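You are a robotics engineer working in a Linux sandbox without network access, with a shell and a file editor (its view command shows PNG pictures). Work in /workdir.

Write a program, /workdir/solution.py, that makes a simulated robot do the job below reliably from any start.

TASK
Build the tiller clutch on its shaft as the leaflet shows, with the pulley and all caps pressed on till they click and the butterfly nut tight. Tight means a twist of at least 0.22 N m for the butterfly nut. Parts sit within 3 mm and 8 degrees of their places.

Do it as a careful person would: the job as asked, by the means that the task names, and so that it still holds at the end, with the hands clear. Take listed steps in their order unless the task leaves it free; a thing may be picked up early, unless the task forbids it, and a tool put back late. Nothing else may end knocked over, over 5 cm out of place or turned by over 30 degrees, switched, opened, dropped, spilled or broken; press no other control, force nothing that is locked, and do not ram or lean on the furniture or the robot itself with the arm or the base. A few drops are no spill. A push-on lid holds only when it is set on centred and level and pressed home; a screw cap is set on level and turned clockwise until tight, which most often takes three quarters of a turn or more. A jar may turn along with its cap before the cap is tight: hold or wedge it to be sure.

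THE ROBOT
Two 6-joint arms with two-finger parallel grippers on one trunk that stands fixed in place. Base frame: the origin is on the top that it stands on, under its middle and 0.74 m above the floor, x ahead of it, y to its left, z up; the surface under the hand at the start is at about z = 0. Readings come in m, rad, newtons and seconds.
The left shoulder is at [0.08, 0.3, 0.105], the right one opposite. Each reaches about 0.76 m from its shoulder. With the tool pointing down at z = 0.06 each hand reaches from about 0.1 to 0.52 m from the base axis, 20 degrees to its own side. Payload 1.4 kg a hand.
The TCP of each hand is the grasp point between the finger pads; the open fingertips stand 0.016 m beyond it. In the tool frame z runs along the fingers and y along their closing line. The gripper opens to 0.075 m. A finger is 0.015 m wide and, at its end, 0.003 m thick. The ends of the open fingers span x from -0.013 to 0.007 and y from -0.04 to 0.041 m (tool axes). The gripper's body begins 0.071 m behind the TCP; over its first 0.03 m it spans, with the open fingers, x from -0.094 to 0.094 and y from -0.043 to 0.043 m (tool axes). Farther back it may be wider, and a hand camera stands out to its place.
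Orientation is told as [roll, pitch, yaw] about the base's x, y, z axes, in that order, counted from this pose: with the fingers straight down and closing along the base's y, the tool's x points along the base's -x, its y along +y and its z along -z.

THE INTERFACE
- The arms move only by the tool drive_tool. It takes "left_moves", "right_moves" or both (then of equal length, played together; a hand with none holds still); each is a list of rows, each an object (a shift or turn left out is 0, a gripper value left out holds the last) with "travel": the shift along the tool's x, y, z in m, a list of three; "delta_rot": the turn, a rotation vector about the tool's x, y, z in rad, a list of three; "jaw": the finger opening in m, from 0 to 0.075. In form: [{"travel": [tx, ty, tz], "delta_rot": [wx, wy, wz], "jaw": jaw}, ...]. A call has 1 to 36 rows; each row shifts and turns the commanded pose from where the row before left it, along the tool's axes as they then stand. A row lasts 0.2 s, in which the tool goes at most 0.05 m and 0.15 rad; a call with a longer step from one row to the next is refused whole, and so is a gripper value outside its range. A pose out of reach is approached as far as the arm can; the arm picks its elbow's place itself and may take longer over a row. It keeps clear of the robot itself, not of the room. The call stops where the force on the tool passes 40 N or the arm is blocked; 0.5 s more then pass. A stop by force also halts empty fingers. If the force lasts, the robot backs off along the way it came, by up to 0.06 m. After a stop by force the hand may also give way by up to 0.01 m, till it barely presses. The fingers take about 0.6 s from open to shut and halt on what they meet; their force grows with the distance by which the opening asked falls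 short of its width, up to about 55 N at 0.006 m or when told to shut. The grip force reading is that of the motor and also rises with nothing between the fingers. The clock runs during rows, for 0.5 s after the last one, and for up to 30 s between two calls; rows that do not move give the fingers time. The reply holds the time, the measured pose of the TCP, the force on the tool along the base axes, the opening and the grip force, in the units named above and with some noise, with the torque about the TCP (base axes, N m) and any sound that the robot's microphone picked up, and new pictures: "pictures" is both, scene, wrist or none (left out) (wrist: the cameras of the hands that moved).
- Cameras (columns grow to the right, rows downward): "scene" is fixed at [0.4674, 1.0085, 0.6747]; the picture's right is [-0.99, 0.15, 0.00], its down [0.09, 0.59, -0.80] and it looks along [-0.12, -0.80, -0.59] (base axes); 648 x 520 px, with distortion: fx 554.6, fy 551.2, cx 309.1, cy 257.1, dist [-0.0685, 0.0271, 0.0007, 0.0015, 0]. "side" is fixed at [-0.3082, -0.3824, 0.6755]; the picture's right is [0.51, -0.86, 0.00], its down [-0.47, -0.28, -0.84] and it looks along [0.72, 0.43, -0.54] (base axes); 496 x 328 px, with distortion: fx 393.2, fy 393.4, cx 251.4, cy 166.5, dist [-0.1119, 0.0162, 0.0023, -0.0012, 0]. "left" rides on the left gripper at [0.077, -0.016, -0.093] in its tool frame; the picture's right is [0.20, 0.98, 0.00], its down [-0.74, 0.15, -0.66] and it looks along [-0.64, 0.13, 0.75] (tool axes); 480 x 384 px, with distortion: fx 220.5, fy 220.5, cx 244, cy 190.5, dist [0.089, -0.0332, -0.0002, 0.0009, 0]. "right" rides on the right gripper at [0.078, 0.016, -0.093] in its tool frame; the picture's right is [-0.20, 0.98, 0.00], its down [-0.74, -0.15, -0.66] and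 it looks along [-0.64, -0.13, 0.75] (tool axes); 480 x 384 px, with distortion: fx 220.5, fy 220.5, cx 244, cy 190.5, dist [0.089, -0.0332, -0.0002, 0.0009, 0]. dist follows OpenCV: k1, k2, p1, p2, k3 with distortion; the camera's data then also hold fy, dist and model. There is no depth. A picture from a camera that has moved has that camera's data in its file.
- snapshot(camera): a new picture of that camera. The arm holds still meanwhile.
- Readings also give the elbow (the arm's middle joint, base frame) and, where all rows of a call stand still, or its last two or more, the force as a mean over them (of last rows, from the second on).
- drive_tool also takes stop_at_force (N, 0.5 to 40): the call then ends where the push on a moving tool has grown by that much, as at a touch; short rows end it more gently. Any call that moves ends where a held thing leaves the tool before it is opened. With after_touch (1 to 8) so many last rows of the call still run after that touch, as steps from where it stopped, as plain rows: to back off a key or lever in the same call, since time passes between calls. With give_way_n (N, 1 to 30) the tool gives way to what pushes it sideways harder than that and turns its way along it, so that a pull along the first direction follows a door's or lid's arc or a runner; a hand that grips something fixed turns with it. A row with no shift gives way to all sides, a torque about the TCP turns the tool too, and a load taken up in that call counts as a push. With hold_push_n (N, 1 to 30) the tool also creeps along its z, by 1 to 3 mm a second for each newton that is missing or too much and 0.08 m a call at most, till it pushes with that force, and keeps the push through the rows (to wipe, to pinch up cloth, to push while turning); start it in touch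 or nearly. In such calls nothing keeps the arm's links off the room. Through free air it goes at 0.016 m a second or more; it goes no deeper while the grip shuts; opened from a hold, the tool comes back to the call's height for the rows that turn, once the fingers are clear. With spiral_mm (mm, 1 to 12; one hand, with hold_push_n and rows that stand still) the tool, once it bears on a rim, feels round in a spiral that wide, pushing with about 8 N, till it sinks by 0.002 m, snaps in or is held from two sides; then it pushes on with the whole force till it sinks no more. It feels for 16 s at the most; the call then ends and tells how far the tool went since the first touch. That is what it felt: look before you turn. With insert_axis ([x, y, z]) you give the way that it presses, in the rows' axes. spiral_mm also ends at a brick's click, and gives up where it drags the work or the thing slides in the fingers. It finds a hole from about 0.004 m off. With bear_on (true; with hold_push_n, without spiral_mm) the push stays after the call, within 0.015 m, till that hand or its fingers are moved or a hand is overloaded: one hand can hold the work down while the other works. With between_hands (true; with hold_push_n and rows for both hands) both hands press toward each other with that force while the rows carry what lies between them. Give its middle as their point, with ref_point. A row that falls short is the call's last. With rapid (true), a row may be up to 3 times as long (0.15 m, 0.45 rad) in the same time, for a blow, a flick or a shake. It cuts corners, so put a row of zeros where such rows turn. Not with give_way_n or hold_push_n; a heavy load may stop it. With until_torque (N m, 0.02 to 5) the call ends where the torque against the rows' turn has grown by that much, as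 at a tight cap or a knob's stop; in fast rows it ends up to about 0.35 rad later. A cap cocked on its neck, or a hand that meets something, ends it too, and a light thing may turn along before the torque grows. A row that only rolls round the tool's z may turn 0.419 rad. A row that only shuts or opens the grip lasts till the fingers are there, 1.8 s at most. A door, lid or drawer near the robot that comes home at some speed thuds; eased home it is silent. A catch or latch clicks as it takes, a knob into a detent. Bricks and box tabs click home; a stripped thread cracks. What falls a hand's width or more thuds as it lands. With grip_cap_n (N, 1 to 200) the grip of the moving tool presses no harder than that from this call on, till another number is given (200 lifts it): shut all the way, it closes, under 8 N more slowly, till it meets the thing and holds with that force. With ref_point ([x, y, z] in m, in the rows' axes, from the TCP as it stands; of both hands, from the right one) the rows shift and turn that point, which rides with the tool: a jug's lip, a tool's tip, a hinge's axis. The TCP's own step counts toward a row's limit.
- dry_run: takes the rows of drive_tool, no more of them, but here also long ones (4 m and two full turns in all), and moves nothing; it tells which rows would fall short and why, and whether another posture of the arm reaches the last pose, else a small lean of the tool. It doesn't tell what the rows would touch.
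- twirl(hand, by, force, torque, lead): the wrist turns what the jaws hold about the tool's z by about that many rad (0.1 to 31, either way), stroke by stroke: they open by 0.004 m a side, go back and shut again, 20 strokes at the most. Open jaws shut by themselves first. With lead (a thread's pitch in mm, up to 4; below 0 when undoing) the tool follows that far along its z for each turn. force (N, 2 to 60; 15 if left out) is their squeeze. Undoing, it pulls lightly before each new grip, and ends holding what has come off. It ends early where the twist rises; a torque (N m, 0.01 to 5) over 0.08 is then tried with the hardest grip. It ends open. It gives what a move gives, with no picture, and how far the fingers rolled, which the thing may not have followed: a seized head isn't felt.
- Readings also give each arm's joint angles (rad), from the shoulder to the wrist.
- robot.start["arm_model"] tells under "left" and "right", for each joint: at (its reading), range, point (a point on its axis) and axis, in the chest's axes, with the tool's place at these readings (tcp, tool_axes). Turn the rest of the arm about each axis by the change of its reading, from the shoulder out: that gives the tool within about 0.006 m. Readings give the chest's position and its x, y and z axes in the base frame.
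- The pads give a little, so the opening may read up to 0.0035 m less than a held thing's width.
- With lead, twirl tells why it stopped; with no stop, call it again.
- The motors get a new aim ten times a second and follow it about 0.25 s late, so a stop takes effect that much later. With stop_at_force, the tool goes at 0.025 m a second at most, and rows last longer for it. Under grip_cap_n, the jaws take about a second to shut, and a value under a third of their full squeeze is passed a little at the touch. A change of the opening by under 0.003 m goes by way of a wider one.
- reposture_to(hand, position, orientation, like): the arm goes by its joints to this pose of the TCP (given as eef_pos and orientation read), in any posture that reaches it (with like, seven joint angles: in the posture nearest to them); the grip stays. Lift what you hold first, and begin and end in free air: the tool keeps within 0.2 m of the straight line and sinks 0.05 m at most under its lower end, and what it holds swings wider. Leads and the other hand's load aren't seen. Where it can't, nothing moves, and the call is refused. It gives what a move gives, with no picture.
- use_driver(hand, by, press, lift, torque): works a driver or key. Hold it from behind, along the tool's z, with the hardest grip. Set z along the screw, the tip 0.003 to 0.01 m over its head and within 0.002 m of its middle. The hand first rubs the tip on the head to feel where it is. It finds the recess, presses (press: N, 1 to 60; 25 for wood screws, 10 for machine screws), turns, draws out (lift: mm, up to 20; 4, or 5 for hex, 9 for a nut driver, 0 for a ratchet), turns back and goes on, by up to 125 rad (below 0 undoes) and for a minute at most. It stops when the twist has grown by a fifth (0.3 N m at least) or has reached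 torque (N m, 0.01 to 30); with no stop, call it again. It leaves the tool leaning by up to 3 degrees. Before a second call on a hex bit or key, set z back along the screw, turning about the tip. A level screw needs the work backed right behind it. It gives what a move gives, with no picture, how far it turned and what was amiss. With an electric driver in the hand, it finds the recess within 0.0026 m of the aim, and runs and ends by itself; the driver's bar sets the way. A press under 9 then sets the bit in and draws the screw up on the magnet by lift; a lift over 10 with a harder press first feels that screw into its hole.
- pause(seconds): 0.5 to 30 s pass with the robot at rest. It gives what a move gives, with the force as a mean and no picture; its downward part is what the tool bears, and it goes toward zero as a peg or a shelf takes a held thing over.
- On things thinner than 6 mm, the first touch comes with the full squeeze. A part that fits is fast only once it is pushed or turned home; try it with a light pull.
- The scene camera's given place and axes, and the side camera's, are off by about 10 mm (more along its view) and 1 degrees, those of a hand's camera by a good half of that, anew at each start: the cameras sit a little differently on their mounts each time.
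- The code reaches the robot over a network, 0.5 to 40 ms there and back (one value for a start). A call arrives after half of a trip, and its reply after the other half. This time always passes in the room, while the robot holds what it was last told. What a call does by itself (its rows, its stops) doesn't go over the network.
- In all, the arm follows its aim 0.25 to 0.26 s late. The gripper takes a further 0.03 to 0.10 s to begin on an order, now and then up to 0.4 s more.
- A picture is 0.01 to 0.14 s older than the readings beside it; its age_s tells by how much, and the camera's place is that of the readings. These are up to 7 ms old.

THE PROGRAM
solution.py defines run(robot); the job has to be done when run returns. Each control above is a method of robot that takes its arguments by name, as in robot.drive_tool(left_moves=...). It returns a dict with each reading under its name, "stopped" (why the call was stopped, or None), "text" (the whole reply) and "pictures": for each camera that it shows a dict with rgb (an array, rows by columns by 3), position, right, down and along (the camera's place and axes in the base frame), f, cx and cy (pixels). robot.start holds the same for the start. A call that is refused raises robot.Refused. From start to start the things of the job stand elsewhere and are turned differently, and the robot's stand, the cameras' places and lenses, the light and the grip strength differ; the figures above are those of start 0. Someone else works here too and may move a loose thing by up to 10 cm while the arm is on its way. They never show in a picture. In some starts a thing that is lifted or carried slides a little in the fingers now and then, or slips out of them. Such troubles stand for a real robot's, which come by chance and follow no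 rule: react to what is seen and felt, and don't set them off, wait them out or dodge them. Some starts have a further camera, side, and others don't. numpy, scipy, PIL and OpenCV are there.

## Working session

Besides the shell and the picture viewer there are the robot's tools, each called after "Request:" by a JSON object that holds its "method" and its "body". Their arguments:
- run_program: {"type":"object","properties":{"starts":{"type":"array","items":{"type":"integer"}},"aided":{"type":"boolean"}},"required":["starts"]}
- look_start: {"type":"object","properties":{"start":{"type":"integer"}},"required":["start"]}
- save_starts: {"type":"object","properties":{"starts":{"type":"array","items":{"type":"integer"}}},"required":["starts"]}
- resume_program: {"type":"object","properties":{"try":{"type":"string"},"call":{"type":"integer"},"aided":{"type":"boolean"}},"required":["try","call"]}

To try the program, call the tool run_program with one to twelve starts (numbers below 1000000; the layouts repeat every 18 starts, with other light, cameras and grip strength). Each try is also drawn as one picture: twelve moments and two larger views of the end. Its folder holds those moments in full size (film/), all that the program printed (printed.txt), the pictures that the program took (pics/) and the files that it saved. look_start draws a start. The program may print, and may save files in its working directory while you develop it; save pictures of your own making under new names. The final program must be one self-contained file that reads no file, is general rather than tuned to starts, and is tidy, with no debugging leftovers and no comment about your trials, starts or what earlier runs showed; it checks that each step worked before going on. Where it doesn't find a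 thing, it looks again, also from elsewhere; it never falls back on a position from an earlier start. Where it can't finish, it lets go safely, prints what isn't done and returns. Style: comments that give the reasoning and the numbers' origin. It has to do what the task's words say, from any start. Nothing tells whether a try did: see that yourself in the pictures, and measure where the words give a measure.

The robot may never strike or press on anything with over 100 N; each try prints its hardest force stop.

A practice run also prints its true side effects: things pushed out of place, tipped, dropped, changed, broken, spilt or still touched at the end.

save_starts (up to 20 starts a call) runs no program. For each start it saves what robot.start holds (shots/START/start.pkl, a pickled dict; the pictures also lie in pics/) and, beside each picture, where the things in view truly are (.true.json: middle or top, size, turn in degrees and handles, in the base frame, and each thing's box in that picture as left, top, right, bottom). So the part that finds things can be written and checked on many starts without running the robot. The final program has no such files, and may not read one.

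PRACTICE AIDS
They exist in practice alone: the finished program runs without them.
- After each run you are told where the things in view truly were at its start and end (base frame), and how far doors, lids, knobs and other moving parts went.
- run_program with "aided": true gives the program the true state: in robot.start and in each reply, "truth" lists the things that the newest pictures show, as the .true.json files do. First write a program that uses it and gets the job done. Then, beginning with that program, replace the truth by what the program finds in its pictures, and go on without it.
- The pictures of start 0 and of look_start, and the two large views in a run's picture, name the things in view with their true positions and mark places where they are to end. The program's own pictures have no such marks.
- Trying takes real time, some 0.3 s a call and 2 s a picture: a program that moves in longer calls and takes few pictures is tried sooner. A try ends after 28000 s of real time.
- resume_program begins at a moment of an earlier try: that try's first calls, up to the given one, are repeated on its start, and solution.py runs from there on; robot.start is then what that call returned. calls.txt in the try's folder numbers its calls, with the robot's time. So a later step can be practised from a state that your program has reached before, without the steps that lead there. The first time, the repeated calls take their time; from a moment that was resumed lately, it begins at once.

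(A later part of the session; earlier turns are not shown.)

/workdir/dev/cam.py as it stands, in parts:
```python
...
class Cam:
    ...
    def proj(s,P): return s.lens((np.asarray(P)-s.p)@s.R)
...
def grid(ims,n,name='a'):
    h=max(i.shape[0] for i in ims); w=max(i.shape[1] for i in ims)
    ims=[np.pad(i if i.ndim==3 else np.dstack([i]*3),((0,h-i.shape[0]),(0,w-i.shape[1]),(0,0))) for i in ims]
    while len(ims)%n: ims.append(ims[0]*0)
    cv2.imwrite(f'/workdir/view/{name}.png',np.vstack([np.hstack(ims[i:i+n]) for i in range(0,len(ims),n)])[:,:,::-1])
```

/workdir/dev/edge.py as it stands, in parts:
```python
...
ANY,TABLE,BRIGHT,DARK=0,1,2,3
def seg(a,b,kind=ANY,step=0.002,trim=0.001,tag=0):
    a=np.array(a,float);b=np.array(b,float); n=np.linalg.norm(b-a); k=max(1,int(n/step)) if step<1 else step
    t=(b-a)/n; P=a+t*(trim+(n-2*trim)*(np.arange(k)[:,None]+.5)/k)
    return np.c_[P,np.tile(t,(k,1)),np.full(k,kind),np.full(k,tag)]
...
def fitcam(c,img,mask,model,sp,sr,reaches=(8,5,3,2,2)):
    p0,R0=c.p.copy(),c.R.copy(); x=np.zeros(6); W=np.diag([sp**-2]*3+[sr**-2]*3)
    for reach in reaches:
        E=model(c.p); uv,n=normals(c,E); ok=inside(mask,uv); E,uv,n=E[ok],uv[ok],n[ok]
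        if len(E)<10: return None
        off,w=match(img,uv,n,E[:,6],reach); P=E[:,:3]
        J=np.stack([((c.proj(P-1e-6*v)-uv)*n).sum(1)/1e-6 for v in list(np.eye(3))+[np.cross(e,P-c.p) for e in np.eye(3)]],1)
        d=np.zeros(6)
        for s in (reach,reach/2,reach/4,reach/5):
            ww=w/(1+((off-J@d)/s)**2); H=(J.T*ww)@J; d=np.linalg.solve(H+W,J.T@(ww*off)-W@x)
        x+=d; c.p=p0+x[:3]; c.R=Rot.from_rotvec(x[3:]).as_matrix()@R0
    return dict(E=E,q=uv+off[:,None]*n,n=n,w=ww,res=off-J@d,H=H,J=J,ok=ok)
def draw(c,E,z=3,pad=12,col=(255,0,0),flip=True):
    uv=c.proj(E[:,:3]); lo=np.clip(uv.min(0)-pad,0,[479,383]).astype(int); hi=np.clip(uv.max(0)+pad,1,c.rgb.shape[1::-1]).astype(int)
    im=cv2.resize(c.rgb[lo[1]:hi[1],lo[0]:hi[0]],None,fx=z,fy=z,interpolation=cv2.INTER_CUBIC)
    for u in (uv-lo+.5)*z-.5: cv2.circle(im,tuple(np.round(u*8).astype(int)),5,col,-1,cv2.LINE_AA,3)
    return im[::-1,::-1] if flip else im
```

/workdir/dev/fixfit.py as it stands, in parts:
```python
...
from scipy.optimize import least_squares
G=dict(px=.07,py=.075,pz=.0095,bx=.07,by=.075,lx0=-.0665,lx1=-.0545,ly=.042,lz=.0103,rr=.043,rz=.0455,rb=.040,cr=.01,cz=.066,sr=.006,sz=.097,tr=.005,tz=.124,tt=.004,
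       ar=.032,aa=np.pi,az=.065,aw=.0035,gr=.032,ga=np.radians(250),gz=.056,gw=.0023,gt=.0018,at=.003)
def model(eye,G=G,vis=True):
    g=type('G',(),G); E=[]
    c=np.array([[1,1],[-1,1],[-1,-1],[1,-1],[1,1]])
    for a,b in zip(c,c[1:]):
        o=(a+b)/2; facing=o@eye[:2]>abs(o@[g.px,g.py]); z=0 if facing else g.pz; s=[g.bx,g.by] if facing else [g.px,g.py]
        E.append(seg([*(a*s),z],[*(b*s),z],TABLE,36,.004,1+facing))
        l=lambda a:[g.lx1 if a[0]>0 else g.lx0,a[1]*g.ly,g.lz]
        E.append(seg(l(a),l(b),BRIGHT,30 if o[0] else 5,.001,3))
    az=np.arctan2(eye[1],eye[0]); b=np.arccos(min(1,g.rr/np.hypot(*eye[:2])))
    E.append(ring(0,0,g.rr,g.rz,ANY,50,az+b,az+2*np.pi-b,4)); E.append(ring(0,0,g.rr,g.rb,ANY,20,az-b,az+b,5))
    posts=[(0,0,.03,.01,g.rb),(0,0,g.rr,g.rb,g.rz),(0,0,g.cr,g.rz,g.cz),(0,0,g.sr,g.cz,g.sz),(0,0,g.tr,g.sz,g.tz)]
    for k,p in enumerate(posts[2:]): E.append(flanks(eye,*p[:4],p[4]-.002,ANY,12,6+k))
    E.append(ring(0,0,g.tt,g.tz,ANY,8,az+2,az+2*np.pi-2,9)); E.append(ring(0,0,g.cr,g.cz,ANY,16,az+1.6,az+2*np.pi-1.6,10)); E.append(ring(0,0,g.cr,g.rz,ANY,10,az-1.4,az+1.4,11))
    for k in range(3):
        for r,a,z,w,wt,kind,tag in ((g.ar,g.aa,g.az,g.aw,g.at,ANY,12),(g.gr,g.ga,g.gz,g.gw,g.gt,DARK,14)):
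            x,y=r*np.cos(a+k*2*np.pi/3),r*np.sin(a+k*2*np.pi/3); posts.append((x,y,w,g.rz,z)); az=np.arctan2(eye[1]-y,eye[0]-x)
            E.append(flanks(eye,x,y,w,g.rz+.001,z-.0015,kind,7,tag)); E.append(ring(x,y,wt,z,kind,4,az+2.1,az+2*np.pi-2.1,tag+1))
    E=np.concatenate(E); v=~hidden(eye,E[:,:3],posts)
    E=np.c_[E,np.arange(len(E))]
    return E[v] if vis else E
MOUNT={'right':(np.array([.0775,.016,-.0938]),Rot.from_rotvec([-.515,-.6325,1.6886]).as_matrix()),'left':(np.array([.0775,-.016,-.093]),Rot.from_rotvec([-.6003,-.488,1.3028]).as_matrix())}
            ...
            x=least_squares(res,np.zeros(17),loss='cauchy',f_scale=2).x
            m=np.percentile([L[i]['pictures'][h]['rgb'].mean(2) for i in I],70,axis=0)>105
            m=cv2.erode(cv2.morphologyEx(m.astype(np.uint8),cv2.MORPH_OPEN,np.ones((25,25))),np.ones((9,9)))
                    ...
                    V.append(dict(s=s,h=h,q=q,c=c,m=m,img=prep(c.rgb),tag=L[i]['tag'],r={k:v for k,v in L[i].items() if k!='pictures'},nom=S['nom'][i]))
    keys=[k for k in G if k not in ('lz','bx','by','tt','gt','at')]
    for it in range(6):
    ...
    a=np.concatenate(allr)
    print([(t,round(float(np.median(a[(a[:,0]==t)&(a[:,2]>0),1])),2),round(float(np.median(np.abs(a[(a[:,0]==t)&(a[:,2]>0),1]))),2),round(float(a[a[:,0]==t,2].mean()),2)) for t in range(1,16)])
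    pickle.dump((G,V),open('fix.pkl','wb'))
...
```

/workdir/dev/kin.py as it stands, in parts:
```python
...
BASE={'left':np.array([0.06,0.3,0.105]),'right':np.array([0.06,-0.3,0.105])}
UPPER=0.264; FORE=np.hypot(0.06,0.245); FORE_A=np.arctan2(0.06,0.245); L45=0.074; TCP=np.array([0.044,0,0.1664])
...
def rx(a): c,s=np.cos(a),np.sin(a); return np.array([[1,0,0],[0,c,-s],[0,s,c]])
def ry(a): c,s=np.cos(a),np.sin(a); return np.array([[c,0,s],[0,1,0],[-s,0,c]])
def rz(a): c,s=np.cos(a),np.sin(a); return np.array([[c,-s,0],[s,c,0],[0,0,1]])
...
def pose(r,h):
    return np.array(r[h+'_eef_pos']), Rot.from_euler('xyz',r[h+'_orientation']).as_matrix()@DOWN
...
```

View /workdir/view/a.png

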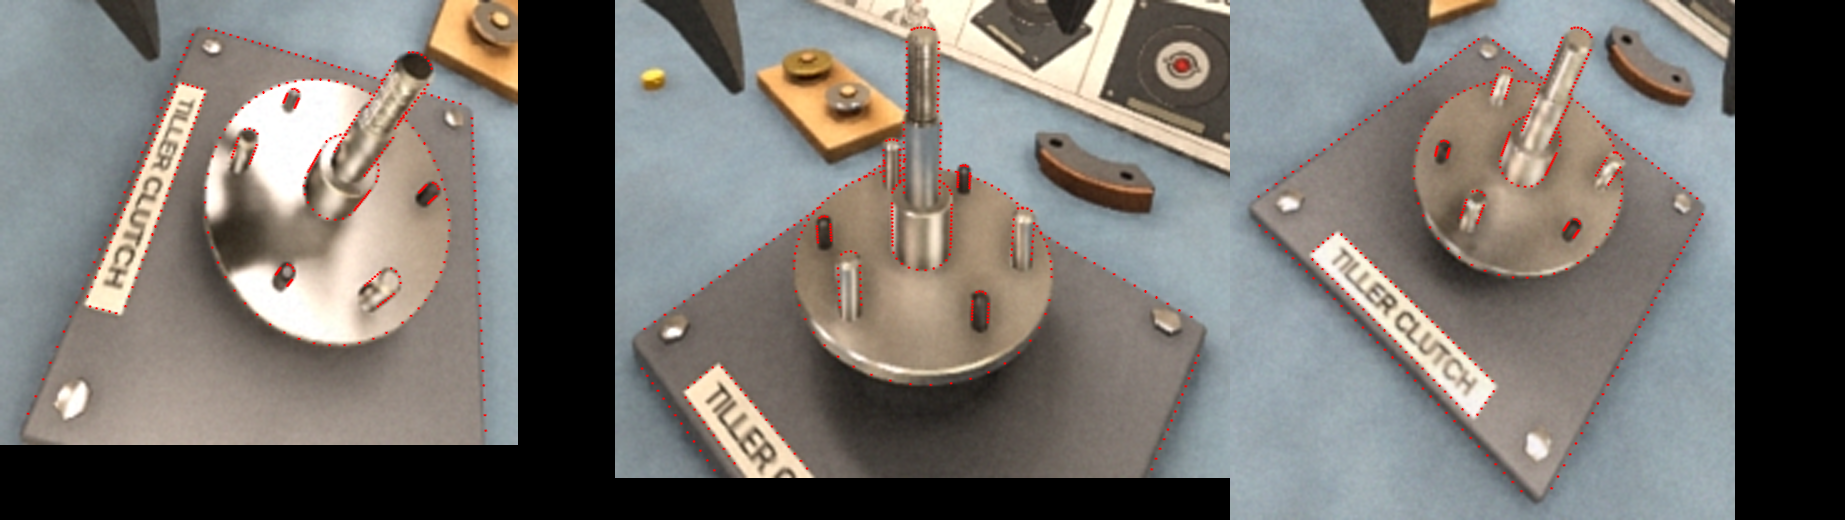

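```bash
cd /workdir/dev; cat > kinfit.py <<'E'
from fixfit import *
np.set_printoptions(precision=2)
G,V=pickle.load(open('fix.pkl','rb'))
def chain(h,q,dl=np.zeros(4)):
    R=rz(q[0]); P=[BASE[h]]; A=[R[:,2]]; p=BASE[h]+R@[0.02+dl[3],0,0]; P.append(p); A.append(R[:,1])
    R=R@ry(q[1]); p=p+R@[0,0,UPPER+dl[0]]; P.append(p); A.append(R[:,1])
    R=R@ry(q[2]); p=p+R@[-0.06,0,0.245+dl[1]]; P.append(p); A.append(R[:,1])
    R=R@ry(q[3]); p=p+R@[0,0,L45+dl[2]]; P.append(p); A.append(R[:,0])
    R=R@rx(q[4])@rz(q[5]); P.append(p); A.append(R[:,2])
    return np.array(P),np.array(A),p+R@TCP,R
def torque(h,q):
    P,A,p,R=chain(h,q); t=np.zeros(6)
    for m,c,n in ((1.5,(P[1]+P[2])/2,2),(1.0,(P[2]+P[3])/2,3),(0.45,P[4]-0.04*A[4],4),(0.4,P[4],5),(0.7,P[4]+0.06*R[:,2],6)):
        t[:n]+=(np.cross(c-P[:n],[0,0,-9.81*m])*A[:n]).sum(1)
    return t
names=dict(dq=6,mp=3,mr=3,bp=3,br=2,k=5,dl=4,sc=1,bl=6,sg=2)
sig0=dict(dq=.05,mp=.01,mr=.01,bp=1e-6,br=1e-6,k=1e-7,dl=1e-6,sc=1e-6,bl=1e-7,sg=1e-7)
def split(x): return dict(zip(names,np.split(x,np.cumsum(list(names.values()))[:-1])))
def pred(v,d):
    h=v['h']; q=v['q']+d['dq']+np.r_[0,d['k']]*v['tau']+d['bl']*v['dir']; q[3:5]+=d['sg']*np.tanh(v['tau'][3:5]/0.03)
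    P,A,p,R=chain(h,q,d['dl']); B=Rot.from_rotvec([*d['br'],0]).as_matrix(); p=B@(p-BASE[h])+BASE[h]+d['bp']; R=B@R
    pc=p+R@(MOUNT[h][0]+d['mp']); Rc=R@Rot.from_rotvec(d['mr']).as_matrix()@MOUNT[h][1]
    return np.r_[v['c'].p*(1+d['sc'])+F-pc,Rot.from_matrix(v['c'].R@Rc.T).as_rotvec()],np.c_[np.cross(A,pc-P),A].T
def fit(U,sig,jn=0.001):
    sg=np.concatenate([np.full(n,sig[k]) for k,n in names.items()]); x=np.zeros(len(sg))
    for v in U:
        J=pred(v,split(x))[1]; v['C']=np.linalg.inv(v['f']['H'])*0.7**2; v['W']=np.linalg.cholesky(np.linalg.inv(v['C']+J@J.T*jn**2)).T
    f=lambda x:np.r_[np.ravel([v['W']@pred(v,split(x*sg))[0] for v in U]),x]
    for it in range(3):
        r=f(x); J=np.stack([(f(x+1e-3*e)-r)/1e-3 if s>1e-5 else np.r_[np.zeros(len(r)-len(x)),e] for e,s in zip(np.eye(len(x)),sg)],1); x=x-np.linalg.lstsq(J,r,rcond=None)[0]
    d=split(x*sg); e=np.array([pred(v,d)[0] for v in U]); tcp=np.array([x[:3]+np.cross(x[3:],[0,0,.06]-v['c'].p) for x,v in zip(e,U)])
    return d,(f(x)**2).sum()/len(U)/6,e,tcp
if __name__=='__main__':
  for s in (29,11):
    for h in ('right','left'):
        U=[v for v in V if v['s']==s and v['h']==h and v['tag']=='fix']
        for a,v in zip([U[0]]+U,U): v['tau']=torque(h,v['q']); v['dir']=np.tanh((v['q']-a['q'])/0.02)
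        print('==',s,h,len(U))
        for ex in ({},{'bp':.01},{'bp':.01,'k':.01},{'bp':.01,'k':.01,'br':.01,'sc':.01},{'bp':.01,'k':.01,'br':.01,'sc':.01,'bl':.01,'sg':.01},{'bp':.01,'k':.01,'br':.01,'sc':.01,'bl':.01,'sg':.01,'dl':.002}):
            d,chi,e,tcp=fit(U,{**sig0,**ex}); print(list(ex),round(chi,2),'rot',np.degrees(e[:,3:].std(0)),'at rotor',tcp.std(0)*1000)
            if len(ex)==6: print({k:np.round(np.degrees(v) if k in('dq','mr','br','k','bl','sg') else v*1000,2).tolist() for k,v in d.items()})
E
time python3 kinfit.py
```

```text
== 29 right 48
[] 5.6 rot [0.23 0.16 0.28] at rotor [1.23 1.68 2.09]
['bp'] 5.33 rot [0.24 0.17 0.27] at rotor [1.16 1.7  2.06]
['bp', 'k'] 5.0 rot [0.21 0.17 0.27] at rotor [1.2  1.71 1.94]
['bp', 'k', 'br', 'sc'] 3.84 rot [0.21 0.15 0.26] at rotor [1.08 1.51 1.56]
['bp', 'k', 'br', 'sc', 'bl', 'sg'] 3.37 rot [0.21 0.15 0.19] at rotor [0.88 1.49 1.54]
{'dq': [-0.51, 0.01, -1.54, 1.52, -1.07, 1.94], 'mp': [-0.93, 1.22, 3.36], 'mr': [-0.45, -0.08, 0.07], 'bp': [4.57, -1.74, -6.31], 'br': [0.06, -1.19], 'k': [0.05, 0.34, -0.34, 0.42, 0.0], 'dl': [0.0, -0.0, -0.0, -0.0], 'sc': [-14.83], 'bl': [-0.15, -0.06, -0.05, -0.04, -0.06, -0.16], 'sg': [0.06, 0.09]}
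['bp', 'k', 'br', 'sc', 'bl', 'sg', 'dl'] 3.31 rot [0.21 0.15 0.19] at rotor [0.85 1.45 1.52]
== 29 left 48
[] 10.72 rot [0.32 0.49 0.18] at rotor [1.46 1.55 2.01]
['bp'] 1.61 rot [0.19 0.18 0.16] at rotor [0.6  0.57 0.54]
['bp', 'k'] 1.49 rot [0.18 0.15 0.17] at rotor [0.57 0.57 0.52]
['bp', 'k', 'br', 'sc'] 1.26 rot [0.18 0.15 0.17] at rotor [0.47 0.52 0.42]
['bp', 'k', 'br', 'sc', 'bl', 'sg'] 0.95 rot [0.19 0.13 0.11] at rotor [0.32 0.37 0.42]
{'dq': [0.28, -0.06, -0.13, -2.93, 0.17, 0.55], 'mp': [5.1, -3.28, 0.92], 'mr': [-0.31, -0.31, 0.04], 'bp': [-14.33, -0.62, 0.03], 'br': [0.35, -0.04], 'k': [0.01, -0.02, 0.21, 0.13, -0.0], 'dl': [0.0, 0.0, -0.0, -0.0], 'sc': [-7.3], 'bl': [-0.13, -0.03, -0.01, 0.01, -0.07, -0.03], 'sg': [-0.05, -0.01]}
['bp', 'k', 'br', 'sc', 'bl', 'sg', 'dl'] 0.94 rot [0.19 0.13 0.11] at rotor [0.32 0.37 0.42]
== 11 right 36
[] 5.7 rot [0.2  0.2  0.28] at rotor [1.29 1.62 2.23]
['bp'] 5.64 rot [0.21 0.2  0.29] at rotor [1.26 1.62 2.25]
['bp', 'k'] 5.52 rot [0.21 0.19 0.29] at rotor [1.24 1.64 2.16]
['bp', 'k', 'br', 'sc'] 4.49 rot [0.2  0.18 0.27] at rotor [1.21 1.47 1.9 ]
['bp', 'k', 'br', 'sc', 'bl', 'sg'] 4.06 rot [0.21 0.17 0.21] at rotor [1.03 1.48 1.83]
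{'dq': [-0.53, -0.15, -0.78, 0.99, -1.09, 1.64], 'mp': [-10.98, -4.95, 6.34], 'mr': [-0.16, -0.2, 0.09], 'bp': [4.54, -1.67, -4.32], 'br': [-0.15, -1.0], 'k': [0.03, 0.27, -0.0, 0.45, -0.0], 'dl': [0.0, -0.0, -0.0, -0.0], 'sc': [-25.77], 'bl': [-0.14, -0.09, -0.09, -0.03, -0.04, -0.11], 'sg': [0.04, 0.09]}
['bp', 'k', 'br', 'sc', 'bl', 'sg', 'dl'] 3.97 rot [0.22 0.18 0.21] at rotor [0.98 1.41 1.82]
== 11 left 36
[] 8.53 rot [0.37 0.53 0.18] at rotor [1.29 1.18 1.94]
['bp'] 2.28 rot [0.28 0.18 0.19] at rotor [0.78 0.79 0.79]
['bp', 'k'] 2.17 rot [0.27 0.18 0.19] at rotor [0.78 0.77 0.79]
['bp', 'k', 'br', 'sc'] 1.94 rot [0.27 0.17 0.2 ] at rotor [0.73 0.78 0.71]
['bp', 'k', 'br', 'sc', 'bl', 'sg'] 1.45 rot [0.27 0.17 0.14] at rotor [0.48 0.53 0.7 ]
{'dq': [0.34, -0.15, 1.08, -3.44, 0.24, 0.22], 'mp': [-8.28, -0.58, 2.24], 'mr': [0.36, -0.39, 0.02], 'bp': [-13.78, -1.04, 1.28], 'br': [0.22, -0.29], 'k': [0.02, -0.11, 0.32, 0.2, 0.0], 'dl': [-0.0, -0.0, -0.0, 0.0], 'sc': [-9.2], 'bl': [-0.15, -0.02, -0.03, -0.01, -0.03, -0.03], 'sg': [-0.11, 0.03]}
['bp', 'k', 'br', 'sc', 'bl', 'sg', 'dl'] 1.44 rot [0.27 0.17 0.14] at rotor [0.48 0.53 0.69]
real	0m11.564s
user	0m12.527s
sys	0m0.339s
```

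```bash
cd /workdir/dev; cat > t1.py <<'E'
from kinfit import *
out=[]
for s in (29,11):
    h='right'
    U=[v for v in V if v['s']==s and v['h']==h and v['tag']=='fix']
    for a,v in zip([U[0]]+U,U): v['tau']=torque(h,v['q']); v['dir']=np.tanh((v['q']-a['q'])/0.02)
    d,chi,e,tcp=fit(U,{**sig0,'bp':.01,'k':.01,'br':.01,'bl':.01})
    out.append(np.c_[tcp*1000,np.degrees(e[:,3:]),[v['f']['w'].mean() for v in U]][:36])
np.set_printoptions(precision=1,formatter={'float':lambda x:f'{x:5.1f}'})
print(np.c_[out[0],out[1][:,:3],[v['q'] for v in U]][:24])
E
python3 t1.py
```

```text
[[  3.2  -4.4   4.3   0.1   0.0  -0.2   0.5   3.1  -3.2   4.1   0.8   0.2   1.3   1.4  -0.2  -1.9]
 [  2.6  -5.3   4.9   0.7   0.2  -0.1   0.4   2.0  -4.6   4.3   0.7   0.2   1.4   1.4  -0.2  -1.7]
 [ -0.5  -2.6   2.4   0.7  -0.1  -0.1   0.4  -0.7  -1.1   2.7   1.1  -0.2   1.9   1.0   0.2  -1.6]
 [ -0.5   0.8  -0.2   0.0   0.2   0.2   0.6   0.2  -2.2   2.8   0.9   0.1   1.4   1.4   0.0  -1.4]
 [  2.5  -7.4   5.2   0.6   0.0   0.2   0.5   2.7  -5.7   5.6   0.7   0.2   1.3   1.4  -0.2  -1.4]
 [  0.1  -0.9   1.1   0.1  -0.0  -0.3   0.4   0.0  -0.4   0.9   1.1   0.2   1.5   1.3   0.2  -1.3]
 [  0.6   1.5   0.1   0.1   0.2   0.0   0.6   0.6   2.1  -0.2   0.6   0.2   1.3   1.4  -0.4  -1.3]
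 [  0.7   1.0   0.3   0.1  -0.0  -0.0   0.6   0.0   1.9   0.4   0.7   0.1   1.5   1.2  -0.2  -1.3]
 [  0.6   0.5   0.2  -0.1   0.0  -0.1   0.6   0.4   0.8   0.6   0.7  -0.1   1.7   1.2  -0.3  -1.2]
 [ -0.5  -1.6   1.9  -0.2   0.1  -0.6   0.5  -0.0  -0.5   1.9   1.2   0.0   1.5   1.3   0.3  -1.2]
 [  0.4   0.2   1.1  -0.2  -0.0   0.0   0.6   0.2   1.1   0.7   0.5  -0.2   1.8   1.1  -0.5  -1.0]
 [ -1.1  -2.1   2.5   0.1  -0.2  -0.6   0.4   0.2  -1.4   2.3   1.1   0.1   1.5   1.3   0.3  -1.0]
 [  0.1  -0.6   1.2   0.0  -0.4  -0.4   0.4  -0.2  -0.1   1.6   1.3   0.2   1.5   1.3   0.5  -0.8]
 [  0.3   0.2  -0.1  -0.1  -0.1  -0.1   0.6   0.3   0.3  -0.7   0.6  -0.1   1.7   1.2  -0.3  -0.8]
 [  0.5   0.4  -0.3  -0.1  -0.0   0.1   0.6   0.3   0.8  -0.5   0.5   0.1   1.6   1.3  -0.5  -0.7]
 [  0.4  -0.1  -0.7   0.0  -0.1  -0.0   0.6   0.5   0.2  -0.6   0.9  -0.1   1.7   1.2  -0.1  -0.3]
 [  0.8   0.2  -0.5  -0.1   0.1  -0.0   0.7   1.2   0.7   0.1   1.2  -0.2   1.9   1.1   0.4  -0.2]
 [  0.6   0.7  -1.0   0.1  -0.1   0.1   0.6   1.2   1.3  -0.6   1.0   0.2   1.4   1.3  -0.0   0.1]
 [  0.8  -0.9  -0.7  -0.4   0.1  -0.2   0.7   1.1   0.2  -0.7   1.2  -0.2   1.9   1.1   0.4   0.1]
 [  0.5  -0.3  -1.1   0.0  -0.0   0.1   0.5   0.6   0.7  -1.5   0.8   0.3   1.4   1.4  -0.2   0.3]
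 [  0.2   0.1  -1.0   0.0  -0.0   0.2   0.6   0.5   0.2  -1.7   0.9   0.1   1.5   1.3  -0.1   0.4]
 [  0.1   1.0  -2.0   0.1  -0.1   0.2   0.5   0.6   1.2  -3.1   0.7   0.2   1.3   1.4  -0.4   0.5]
 [  0.5   0.3  -1.2   0.2   0.1   0.2   0.6   0.2  -0.1  -0.6   1.1   0.2   1.3   1.4   0.2   0.5]
 [  0.1   0.1  -0.3   0.1  -0.1   0.1   0.6   0.3  -0.0  -0.5   1.0   0.2   1.3   1.3   0.1   0.8]]
```

```bash
cd /workdir/dev; cat > t2.py <<'E'
from kinfit import *
import fixfit
def refit(U,d):
    for v in U:
        e=pred(v,d)[0]; c=v['c']; c.p=c.p-e[:3]; c.R=Rot.from_rotvec(-e[3:]).as_matrix()@c.R
        if v['tag']=='fix': v['f']=fitcam(c,v['img'],v['m'],lambda e:model(e,G),.003,.01,(4,3,2,2))
keys=[k for k in G if k not in ('lz','tt','gt','at','bx','by')]
for it in range(5):
  sc=[]; CAL={}
  for s in (29,11):
    for h in ('right','left'):
        W=[v for v in V if v['s']==s and v['h']==h]; U=[v for v in W if v['tag']=='fix']
        for a,v in zip([W[0]]+W,W): v['tau']=torque(h,v['q']); v['dir']=np.tanh((v['q']-a['q'])/0.02)
        d,chi,e,tcp=fit([v for v in U if v['f']['w'].mean()>(0.5 if it==0 else 0.4)],{**sig0,'bp':.01,'k':.01,'br':.01,'bl':.01,'sc':.01,'sg':.003}); sc.append(d['sc'][0])
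        refit(W,d); CAL[s,h]=d
        if it==4:
            print(s,h,round(chi,2),'rot',np.degrees(e[:,3:].std(0)),'at rotor',tcp.std(0)*1000,min(v['f']['w'].mean() for v in U))
            print({k:np.round(np.degrees(v) if k in('dq','mr','br','k','bl','sg') else v*1000,2).tolist() for k,v in d.items() if k!='dl'})
  if it==4: break
  A=np.zeros((len(keys),)*2); b=np.zeros(len(keys))
  for v in V:
    if v['tag']!='fix': continue
    c=v['c']; f=v['f']; idx=f['E'][:,8].astype(int)
    r=lambda G:((f['q']-c.proj(model(c.p,G,False)[idx,:3]))*f['n']).sum(1)
    r0=r(G); JG=np.stack([(r0-r({**G,k:G[k]+1e-6}))/1e-6 for k in keys],1); w=f['w']
    B=(JG.T*w)@f['J']; Hi=np.linalg.inv(f['H']+np.eye(6)*100)
    A+=(JG.T*w)@JG-B@Hi@B.T; b+=JG.T@(w*r0)-B@Hi@f['J'].T@(w*r0)
  for k,x in zip(keys,np.linalg.solve(A+np.diag([1e2 if k in('aa','ga') else 1e5 for k in keys]),b)): G[k]+=1.5*x
  for k in G:
    if k not in('aa','ga'): G[k]*=1+np.mean(sc)
  for v in V: v['c'].p=v['c'].p*(1+np.mean(sc))
print({k:round(float(np.degrees(v) if k in('aa','ga') else v*1000),2) for k,v in G.items()})
pickle.dump((G,V),open('fix.pkl','wb')); pickle.dump(CAL,open('cal.pkl','wb'))
E
python3 t2.py; python3 kinfit.py | grep -v "^{" | head -14
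```

```text
29 right 2.09 rot [0.11 0.09 0.12] at rotor [0.75 1.28 1.24] 0.3825923691611716
{'dq': [-0.43, 0.0, -2.46, 2.01, -1.13, 1.98], 'mp': [-0.89, 1.03, 3.64], 'mr': [-0.45, -0.07, 0.07], 'bp': [5.34, -1.87, -7.35], 'br': [-0.05, -1.22], 'k': [0.04, 0.44, -0.48, 0.6, -0.0], 'sc': [-1.04], 'bl': [-0.13, -0.05, -0.04, -0.03, -0.04, -0.12], 'sg': [0.01, 0.08]}
29 left 0.61 rot [0.12 0.1  0.09] at rotor [0.3  0.33 0.35] 0.38124288552524105
{'dq': [0.28, 0.01, -0.18, -2.96, 0.16, 0.58], 'mp': [5.08, -3.26, 1.39], 'mr': [-0.31, -0.31, 0.04], 'bp': [-14.47, -0.57, 0.38], 'br': [0.3, -0.07], 'k': [0.01, -0.02, 0.23, 0.19, -0.0], 'sc': [6.34], 'bl': [-0.13, -0.01, -0.0, 0.01, -0.07, -0.06], 'sg': [-0.0, 0.0]}
11 right 2.1 rot [0.12 0.11 0.12] at rotor [0.85 1.09 1.28] 0.3455973468611413
{'dq': [-0.41, -0.14, -2.45, 1.63, -1.21, 1.88], 'mp': [-10.5, -5.04, 6.11], 'mr': [-0.13, -0.19, 0.1], 'bp': [5.38, -2.75, -5.01], 'br': [-0.33, -1.06], 'k': [0.03, 0.49, -0.43, 0.65, -0.0], 'sc': [-8.38], 'bl': [-0.13, -0.06, -0.08, -0.05, 0.0, -0.24], 'sg': [0.01, 0.08]}
11 left 0.5 rot [0.1  0.1  0.07] at rotor [0.36 0.28 0.4 ] 0.3475568792409725
{'dq': [0.21, -0.31, 0.39, -3.35, 0.17, 0.01], 'mp': [-8.56, -0.91, 3.54], 'mr': [0.28, -0.39, 0.01], 'bp': [-13.34, -0.87, 1.43], 'br': [0.3, -0.17], 'k': [0.04, -0.01, 0.29, 0.08, -0.0], 'sc': [1.79], 'bl': [-0.14, 0.0, 0.0, 0.0, -0.08, 0.06], 'sg': [-0.01, 0.02]}
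{'px': 69.84, 'py': 74.8, 'pz': 8.02, 'bx': 69.0, 'by': 73.93, 'lx0': -67.06, 'lx1': -54.53, 'ly': 41.94, 'lz': 10.15, 'rr': 42.27, 'rz': 44.11, 'rb': 39.29, 'cr': 9.8, 'cz': 64.55, 'sr': 5.79, 'sz': 94.65, 'tr': 4.75, 'tz': 122.51, 'tt': 3.94, 'ar': 32.89, 'aa': 180.08, 'az': 62.96, 'aw': 3.19, 'gr': 32.85, 'ga': 249.98, 'gz': 54.35, 'gw': 2.25, 'gt': 1.77, 'at': 2.96}
== 29 right 48
[] 3.88 rot [0.16 0.12 0.22] at rotor [1.13 1.35 1.83]
['bp'] 3.75 rot [0.16 0.12 0.22] at rotor [1.06 1.37 1.84]
['bp', 'k'] 3.58 rot [0.13 0.12 0.21] at rotor [1.08 1.37 1.72]
['bp', 'k', 'br', 'sc'] 2.75 rot [0.12 0.1  0.2 ] at rotor [0.99 1.29 1.37]
['bp', 'k', 'br', 'sc', 'bl', 'sg'] 2.34 rot [0.12 0.09 0.13] at rotor [0.79 1.28 1.34]
['bp', 'k', 'br', 'sc', 'bl', 'sg', 'dl'] 2.3 rot [0.12 0.1  0.13] at rotor [0.76 1.25 1.32]
== 29 left 48
[] 9.24 rot [0.29 0.48 0.17] at rotor [1.24 1.43 1.86]
['bp'] 1.3 rot [0.14 0.15 0.15] at rotor [0.49 0.54 0.56]
['bp', 'k'] 1.15 rot [0.12 0.12 0.16] at rotor [0.48 0.54 0.52]
['bp', 'k', 'br', 'sc'] 1.0 rot [0.12 0.12 0.16] at rotor [0.48 0.46 0.43]
['bp', 'k', 'br', 'sc', 'bl', 'sg'] 0.69 rot [0.12 0.1  0.1 ] at rotor [0.33 0.34 0.42]
['bp', 'k', 'br', 'sc', 'bl', 'sg', 'dl'] 0.69 rot [0.12 0.1  0.1 ] at rotor [0.32 0.34 0.42]
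```

```bash
cd /workdir/dev; cat > t1.py <<'E'
from kinfit import *
CAL=pickle.load(open('cal.pkl','rb'))
U=[v for v in V if v['s']==29 and v['h']=='right' and v['tag']=='fix']
e=np.array([pred(v,CAL[29,'right'])[0] for v in U]); o=np.argsort(-np.linalg.norm(e[:,:3],axis=1))[:3]; print(o,e[o]*1000,[U[i]['f']['w'].sum() for i in o])
grid([draw(U[i]['c'],U[i]['f']['E'],4) for i in o]+[U[0]['m'][::-1,::-1]*255],4)
E
python3 t1.py
```

```text
[4 0 1] [[ 2.03 -6.57  3.16  3.97 -0.89  2.85]
 [ 2.43 -4.16  3.63  1.38 -0.28 -2.75]
 [ 1.85 -4.95  2.49  5.9   1.59 -0.83]] [np.float64(204.99912206090053), np.float64(206.95976214804898), np.float64(196.17321625347608)]
```

View /workdir/view/a.png

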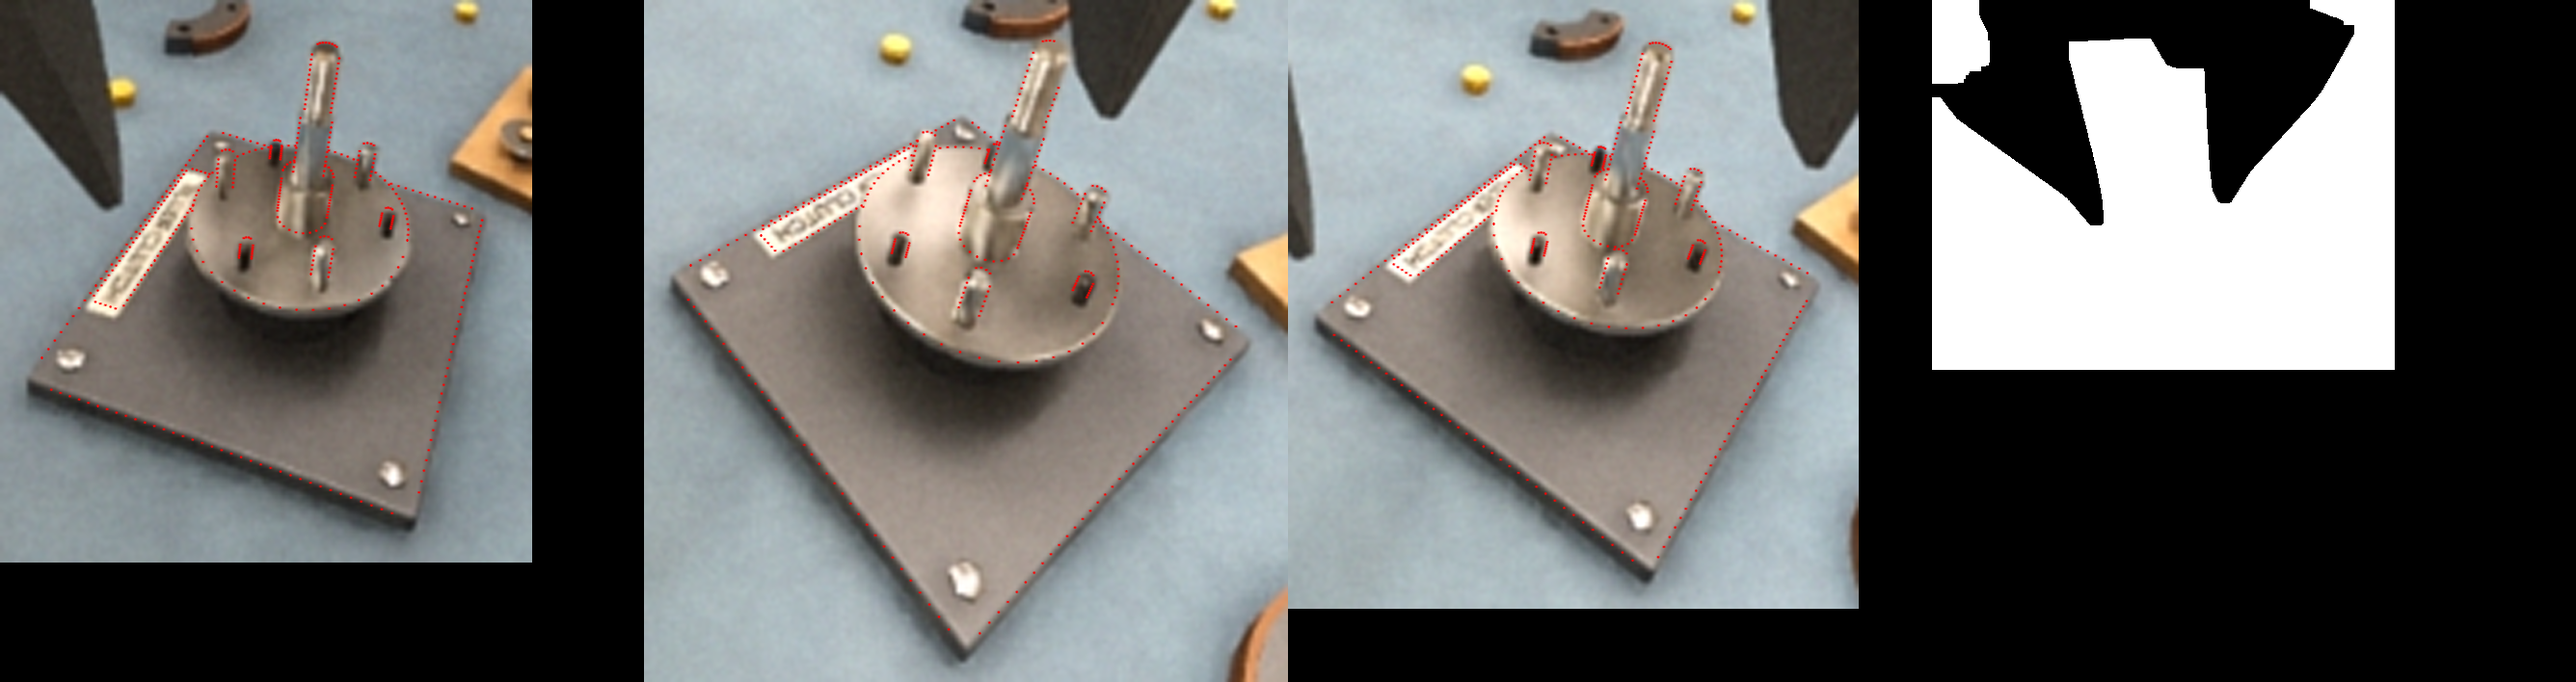

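```bash
cd /workdir/dev; python3 - <<'E'
s=open('fixfit.py').read()
s=s.replace("""o=(a+b)/2; facing=o@eye[:2]>abs(o@[g.px,g.py]); z=0 if facing else g.pz; s=[g.bx,g.by] if facing else [g.px,g.py]
        E.append(seg([*(a*s),z],[*(b*s),z],TABLE,36,.004,1+facing))""","""o=(a+b)/2; facing=(o@eye[:2]-abs(o@[.07,.075]))/eye[2]
        for use,s,z,kind,tag in ((facing<0.03,[g.px,g.py],g.pz,TABLE,1),(facing>0.2,[g.bx,g.by],0,DARK,2),(facing>0.2,[g.nx,g.ny],g.nz,BRIGHT,16)):
            if use: E.append(seg([*(a*s),z],[*(b*s),z],kind,36 if tag==1 else 20,.004,tag))""")
s=s.replace("G=dict(","G=dict(nx=.0697,ny=.0747,nz=.0097,").replace("rr=.043,rz=.0455","rr=.0425,rz=.0445").replace("ar=.032","ar=.033").replace("gr=.032","gr=.033").replace("range(1,16)","range(1,17)").replace("('lz','bx','by','tt','gt','at')","('lz','px','tt','gt','at')")
open('fixfit.py','w').write(s)
s=open('t2.py').read()
s=s.replace("('lz','tt','gt','at','bx','by')","('lz','px','tt','gt','at')")
open('t2.py','w').write(s)
E
python3 fixfit.py; python3 t2.py; python3 kinfit.py | grep -v "^{" | head -14
```

```text
== 29 right 48
[] 3.88 rot [0.16 0.12 0.22] at rotor [1.13 1.35 1.83]
['bp'] 3.75 rot [0.16 0.12 0.22] at rotor [1.06 1.37 1.84]
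['bp', 'k'] 3.58 rot [0.13 0.12 0.21] at rotor [1.08 1.37 1.72]
['bp', 'k', 'br', 'sc'] 2.75 rot [0.12 0.1  0.2 ] at rotor [0.99 1.29 1.37]
['bp', 'k', 'br', 'sc', 'bl', 'sg'] 2.34 rot [0.12 0.09 0.13] at rotor [0.79 1.28 1.34]
['bp', 'k', 'br', 'sc', 'bl', 'sg', 'dl'] 2.3 rot [0.12 0.1  0.13] at rotor [0.76 1.25 1.32]
== 29 left 48
[] 9.24 rot [0.29 0.48 0.17] at rotor [1.24 1.43 1.86]
['bp'] 1.3 rot [0.14 0.15 0.15] at rotor [0.49 0.54 0.56]
['bp', 'k'] 1.15 rot [0.12 0.12 0.16] at rotor [0.48 0.54 0.52]
['bp', 'k', 'br', 'sc'] 1.0 rot [0.12 0.12 0.16] at rotor [0.48 0.46 0.43]
['bp', 'k', 'br', 'sc', 'bl', 'sg'] 0.69 rot [0.12 0.1  0.1 ] at rotor [0.33 0.34 0.42]
['bp', 'k', 'br', 'sc', 'bl', 'sg', 'dl'] 0.69 rot [0.12 0.1  0.1 ] at rotor [0.32 0.34 0.42]Traceback (most recent call last):
  File "/workdir/dev/fixfit.py", line 57, in <module>
    r0=r(G); JG=np.stack([(r0-r({**G,k:G[k]+1e-6}))/1e-6 for k in keys],1); w=f['w']
  File "/workdir/dev/fixfit.py", line 56, in <lambda>
    r=lambda G:((f['q']-c.proj(model(c.p,G,False)[idx,:3]))*f['n']).sum(1)
                               ~~~~~~~~~~~~~~~~~~^^^^^^^^
IndexError: index 462 is out of bounds for axis 0 with size 462
Traceback (most recent call last):
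  File "/workdir/dev/t2.py", line 15, in <module>
    refit(W,d); CAL[s,h]=d
    ~~~~~^^^^^
  File "/workdir/dev/t2.py", line 6, in refit
    if v['tag']=='fix': v['f']=fitcam(c,v['img'],v['m'],lambda e:model(e,G),.003,.01,(4,3,2,2))
                               ~~~~~~^^^^^^^^^^^^^^^^^^^^^^^^^^^^^^^^^^^^^^^^^^^^^^^^^^^^^^^^^^
  File "/workdir/dev/edge.py", line 43, in fitcam
    E=model(c.p); uv,n=normals(c,E); ok=inside(mask,uv); E,uv,n=E[ok],uv[ok],n[ok]
  File "/workdir/dev/t2.py", line 6, in <lambda>
    if v['tag']=='fix': v['f']=fitcam(c,v['img'],v['m'],lambda e:model(e,G),.003,.01,(4,3,2,2))
                                                                 ~~~~~^^^^^
  File "/workdir/dev/fixfit.py", line 11, in model
    for use,s,z,kind,tag in ((facing<0.03,[g.px,g.py],g.pz,TABLE,1),(facing>0.2,[g.bx,g.by],0,DARK,2),(facing>0.2,[g.nx,g.ny],g.nz,BRIGHT,16)):
                                                                                                                   ^^^^
AttributeError: type object 'G' has no attribute 'nx'. Did you mean: 'bx'?
```

```bash
cd /workdir/dev; sed -i 's/E=model(c.p); uv/eye=c.p.copy(); E=model(eye); uv/; s/return dict(E=E,/return dict(eye=eye,E=E,/' edge.py; sed -i "s/model(c.p,G,False)/model(f['eye'],G,False)/" fixfit.py t2.py; python3 fixfit.py && python3 t2.py && python3 kinfit.py | grep -v "^{" | head -14
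```

```text
{'nx': 68.73, 'ny': 73.65, 'nz': 7.52, 'px': 70.0, 'py': 75.18, 'pz': 8.33, 'bx': 69.39, 'by': 74.26, 'lx0': -67.34, 'lx1': -54.74, 'ly': 42.16, 'lz': 10.3, 'rr': 42.37, 'rz': 44.66, 'rb': 39.69, 'cr': 9.83, 'cz': 65.16, 'sr': 5.79, 'sz': 96.71, 'tr': 4.75, 'tz': 123.28, 'tt': 4.0, 'ar': 33.0, 'aa': 180.07, 'az': 63.52, 'aw': 3.22, 'gr': 32.95, 'ga': 250.0, 'gz': 54.84, 'gw': 2.25, 'gt': 1.8, 'at': 3.0}
[(1, 0.01, 0.13, 0.5), (2, 0.02, 0.14, 0.64), (3, 0.01, 0.11, 0.82), (4, 0.03, 0.2, 0.48), (5, -0.18, 0.41, 0.45), (6, -0.04, 0.46, 0.34), (7, -0.02, 0.38, 0.41), (8, 0.0, 0.28, 0.48), (9, -0.01, 0.17, 0.58), (10, -0.06, 0.54, 0.21), (11, 0.06, 0.34, 0.35), (12, -0.04, 0.46, 0.37), (13, -0.06, 0.53, 0.27), (14, -0.0, 0.13, 0.74), (15, -0.01, 0.17, 0.66), (16, -0.01, 0.12, 0.69)]
29 right 0.41 rot [0.09 0.07 0.08] at rotor [0.35 0.33 0.33] 0.4481843752292984
{'dq': [-0.4, -0.04, -0.22, 1.38, -1.16, 2.0], 'mp': [-0.54, 0.85, 1.57], 'mr': [-0.36, -0.05, 0.07], 'bp': [4.95, -2.18, -6.27], 'br': [-0.14, -1.08], 'k': [0.04, 0.07, 0.02, 0.14, -0.0], 'sc': [2.35], 'bl': [-0.14, -0.04, -0.02, -0.02, -0.05, -0.15], 'sg': [0.0, 0.05]}
29 left 0.46 rot [0.1  0.08 0.08] at rotor [0.3  0.27 0.24] 0.4523354020109598
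{'dq': [0.29, 0.11, -0.94, -2.75, 0.16, 0.58], 'mp': [4.77, -3.33, 1.95], 'mr': [-0.35, -0.29, 0.04], 'bp': [-14.73, -0.25, -0.06], 'br': [0.3, 0.04], 'k': [0.0, 0.07, 0.14, 0.18, 0.0], 'sc': [1.29], 'bl': [-0.15, 0.0, -0.0, -0.01, -0.08, -0.03], 'sg': [-0.0, -0.0]}
11 right 0.38 rot [0.08 0.1  0.07] at rotor [0.36 0.26 0.35] 0.43631503481577905
{'dq': [-0.4, -0.19, 0.39, 0.75, -1.17, 1.86], 'mp': [-9.75, -5.55, 2.82], 'mr': [-0.1, -0.15, 0.1], 'bp': [4.53, -2.72, -3.5], 'br': [-0.22, -1.01], 'k': [0.06, 0.05, 0.24, 0.2, 0.0], 'sc': [-0.82], 'bl': [-0.16, -0.07, -0.04, -0.02, -0.06, -0.28], 'sg': [0.0, 0.04]}
11 left 0.37 rot [0.09 0.08 0.06] at rotor [0.34 0.27 0.26] 0.3805230496083327
{'dq': [0.22, -0.21, -0.36, -3.06, 0.17, 0.06], 'mp': [-8.84, -0.95, 4.17], 'mr': [0.24, -0.38, 0.02], 'bp': [-13.6, -0.62, 0.75], 'br': [0.25, -0.06], 'k': [0.04, 0.06, 0.25, 0.24, 0.0], 'sc': [-2.63], 'bl': [-0.15, 0.0, 0.0, 0.01, -0.07, 0.05], 'sg': [-0.01, 0.02]}
{'nx': 68.61, 'ny': 73.52, 'nz': 7.51, 'px': 69.85, 'py': 75.03, 'pz': 8.32, 'bx': 69.26, 'by': 74.12, 'lx0': -67.22, 'lx1': -54.64, 'ly': 42.08, 'lz': 10.28, 'rr': 42.28, 'rz': 44.57, 'rb': 39.61, 'cr': 9.81, 'cz': 65.0, 'sr': 5.78, 'sz': 96.58, 'tr': 4.75, 'tz': 123.03, 'tt': 3.99, 'ar': 32.93, 'aa': 180.07, 'az': 63.38, 'aw': 3.2, 'gr': 32.89, 'ga': 250.0, 'gz': 54.73, 'gw': 2.24, 'gt': 1.8, 'at': 2.99}
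== 29 right 48
[] 1.92 rot [0.14 0.11 0.18] at rotor [0.85 0.73 1.13]
['bp'] 1.78 rot [0.15 0.12 0.18] at rotor [0.74 0.81 1.15]
['bp', 'k'] 1.66 rot [0.13 0.12 0.17] at rotor [0.77 0.73 1.1 ]
['bp', 'k', 'br', 'sc'] 0.83 rot [0.1  0.09 0.16] at rotor [0.7  0.51 0.39]
['bp', 'k', 'br', 'sc', 'bl', 'sg'] 0.42 rot [0.09 0.07 0.08] at rotor [0.35 0.33 0.33]
['bp', 'k', 'br', 'sc', 'bl', 'sg', 'dl'] 0.41 rot [0.09 0.08 0.08] at rotor [0.34 0.33 0.32]
== 29 left 48
[] 9.31 rot [0.26 0.47 0.17] at rotor [1.28 1.43 1.93]
['bp'] 1.09 rot [0.13 0.14 0.15] at rotor [0.5  0.51 0.37]
['bp', 'k'] 0.91 rot [0.1  0.11 0.16] at rotor [0.48 0.5  0.34]
['bp', 'k', 'br', 'sc'] 0.81 rot [0.1  0.1  0.15] at rotor [0.48 0.46 0.27]
['bp', 'k', 'br', 'sc', 'bl', 'sg'] 0.45 rot [0.1  0.08 0.08] at rotor [0.31 0.27 0.24]
['bp', 'k', 'br', 'sc', 'bl', 'sg', 'dl'] 0.45 rot [0.1  0.08 0.08] at rotor [0.3  0.27 0.23]
```

```bash
cd /workdir/dev; cat > calib0.py <<'E'
from kinfit import *
CAL=pickle.load(open('/workdir/dev/cal.pkl','rb'))
def toolpose(s,h,r,dr=0):
    d=CAL[s,h]; q=ik(h,*pose(r,h)); q=q+d['dq']+np.r_[0,d['k']]*torque(h,q)+d['bl']*dr
    P,A,p,R=chain(h,q); B=Rot.from_rotvec([*d['br'],0]).as_matrix(); return B@(p-BASE[h])+BASE[h]+d['bp'],B@R
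def mount(s,h): d=CAL[s,h]; return MOUNT[h][0]+d['mp'],Rot.from_rotvec(d['mr']).as_matrix()@MOUNT[h][1]
def camof(s,h,r,dr=0):
    p,R=toolpose(s,h,r,dr); m,M=mount(s,h); return Cam(r['pictures'][h],p+R@m,R@M)
def plane(c,O,eu,ev,ur,vr,res,gam=1,step=10):
    Vv,U=np.meshgrid(np.arange(vr[0],vr[1],res*np.sign(vr[1]-vr[0])),np.arange(ur[0],ur[1],res),indexing='ij')
    uv=c.proj(O+(U[...,None]*np.array(eu)+Vv[...,None]*np.array(ev))/1000).astype(np.float32); im=cv2.remap((255*(c.rgb/255)**gam).astype(np.uint8),uv[...,0],uv[...,1],cv2.INTER_CUBIC)
    for u in range(-200,200,step):
        x=int(round((u-ur[0])/res)); cv2.putText(im,str(u),(x-10,10),0,0.35,(255,0,0),1)
        for v in range(-200,200,step):
            y=int(round((v-vr[0])/res*np.sign(vr[1]-vr[0]))); cv2.circle(im,(x,y),1,(255,0,0),-1)
            if u==0: cv2.putText(im,str(v),(1,y+4),0,0.35,(255,0,0),1)
    return im
E
sed -i "s|open('fix.pkl','rb')|open('/workdir/dev/fix.pkl','rb')|" kinfit.py; python3 - <<'E'
from calib0 import *
L=[r for r in log(9) if r['tag']=='hand']; ims=[]
for i,y in ((4,1),(6,1)):
    c=camof(29,'left',L[i]); p,R=toolpose(29,'right',L[i]); print((c.p-p)@R)
    ims.append(plane(c,p+R[:,1]*0.039,R[:,0],R[:,2],(-80,25),(-95,25),0.2,0.5))
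c=camof(29,'left',L[0]); p,R=toolpose(29,'right',L[0]); print((c.p-p)@R)
ims.append(plane(c,p+R[:,0]*0.003,R[:,1],R[:,2],(-70,70),(-95,25),0.2,0.5))
grid(ims,3)
E
```

```text
[-0.    0.23 -0.04]
[-0.16  0.18 -0.05]
[ 0.21 -0.01 -0.04]
```

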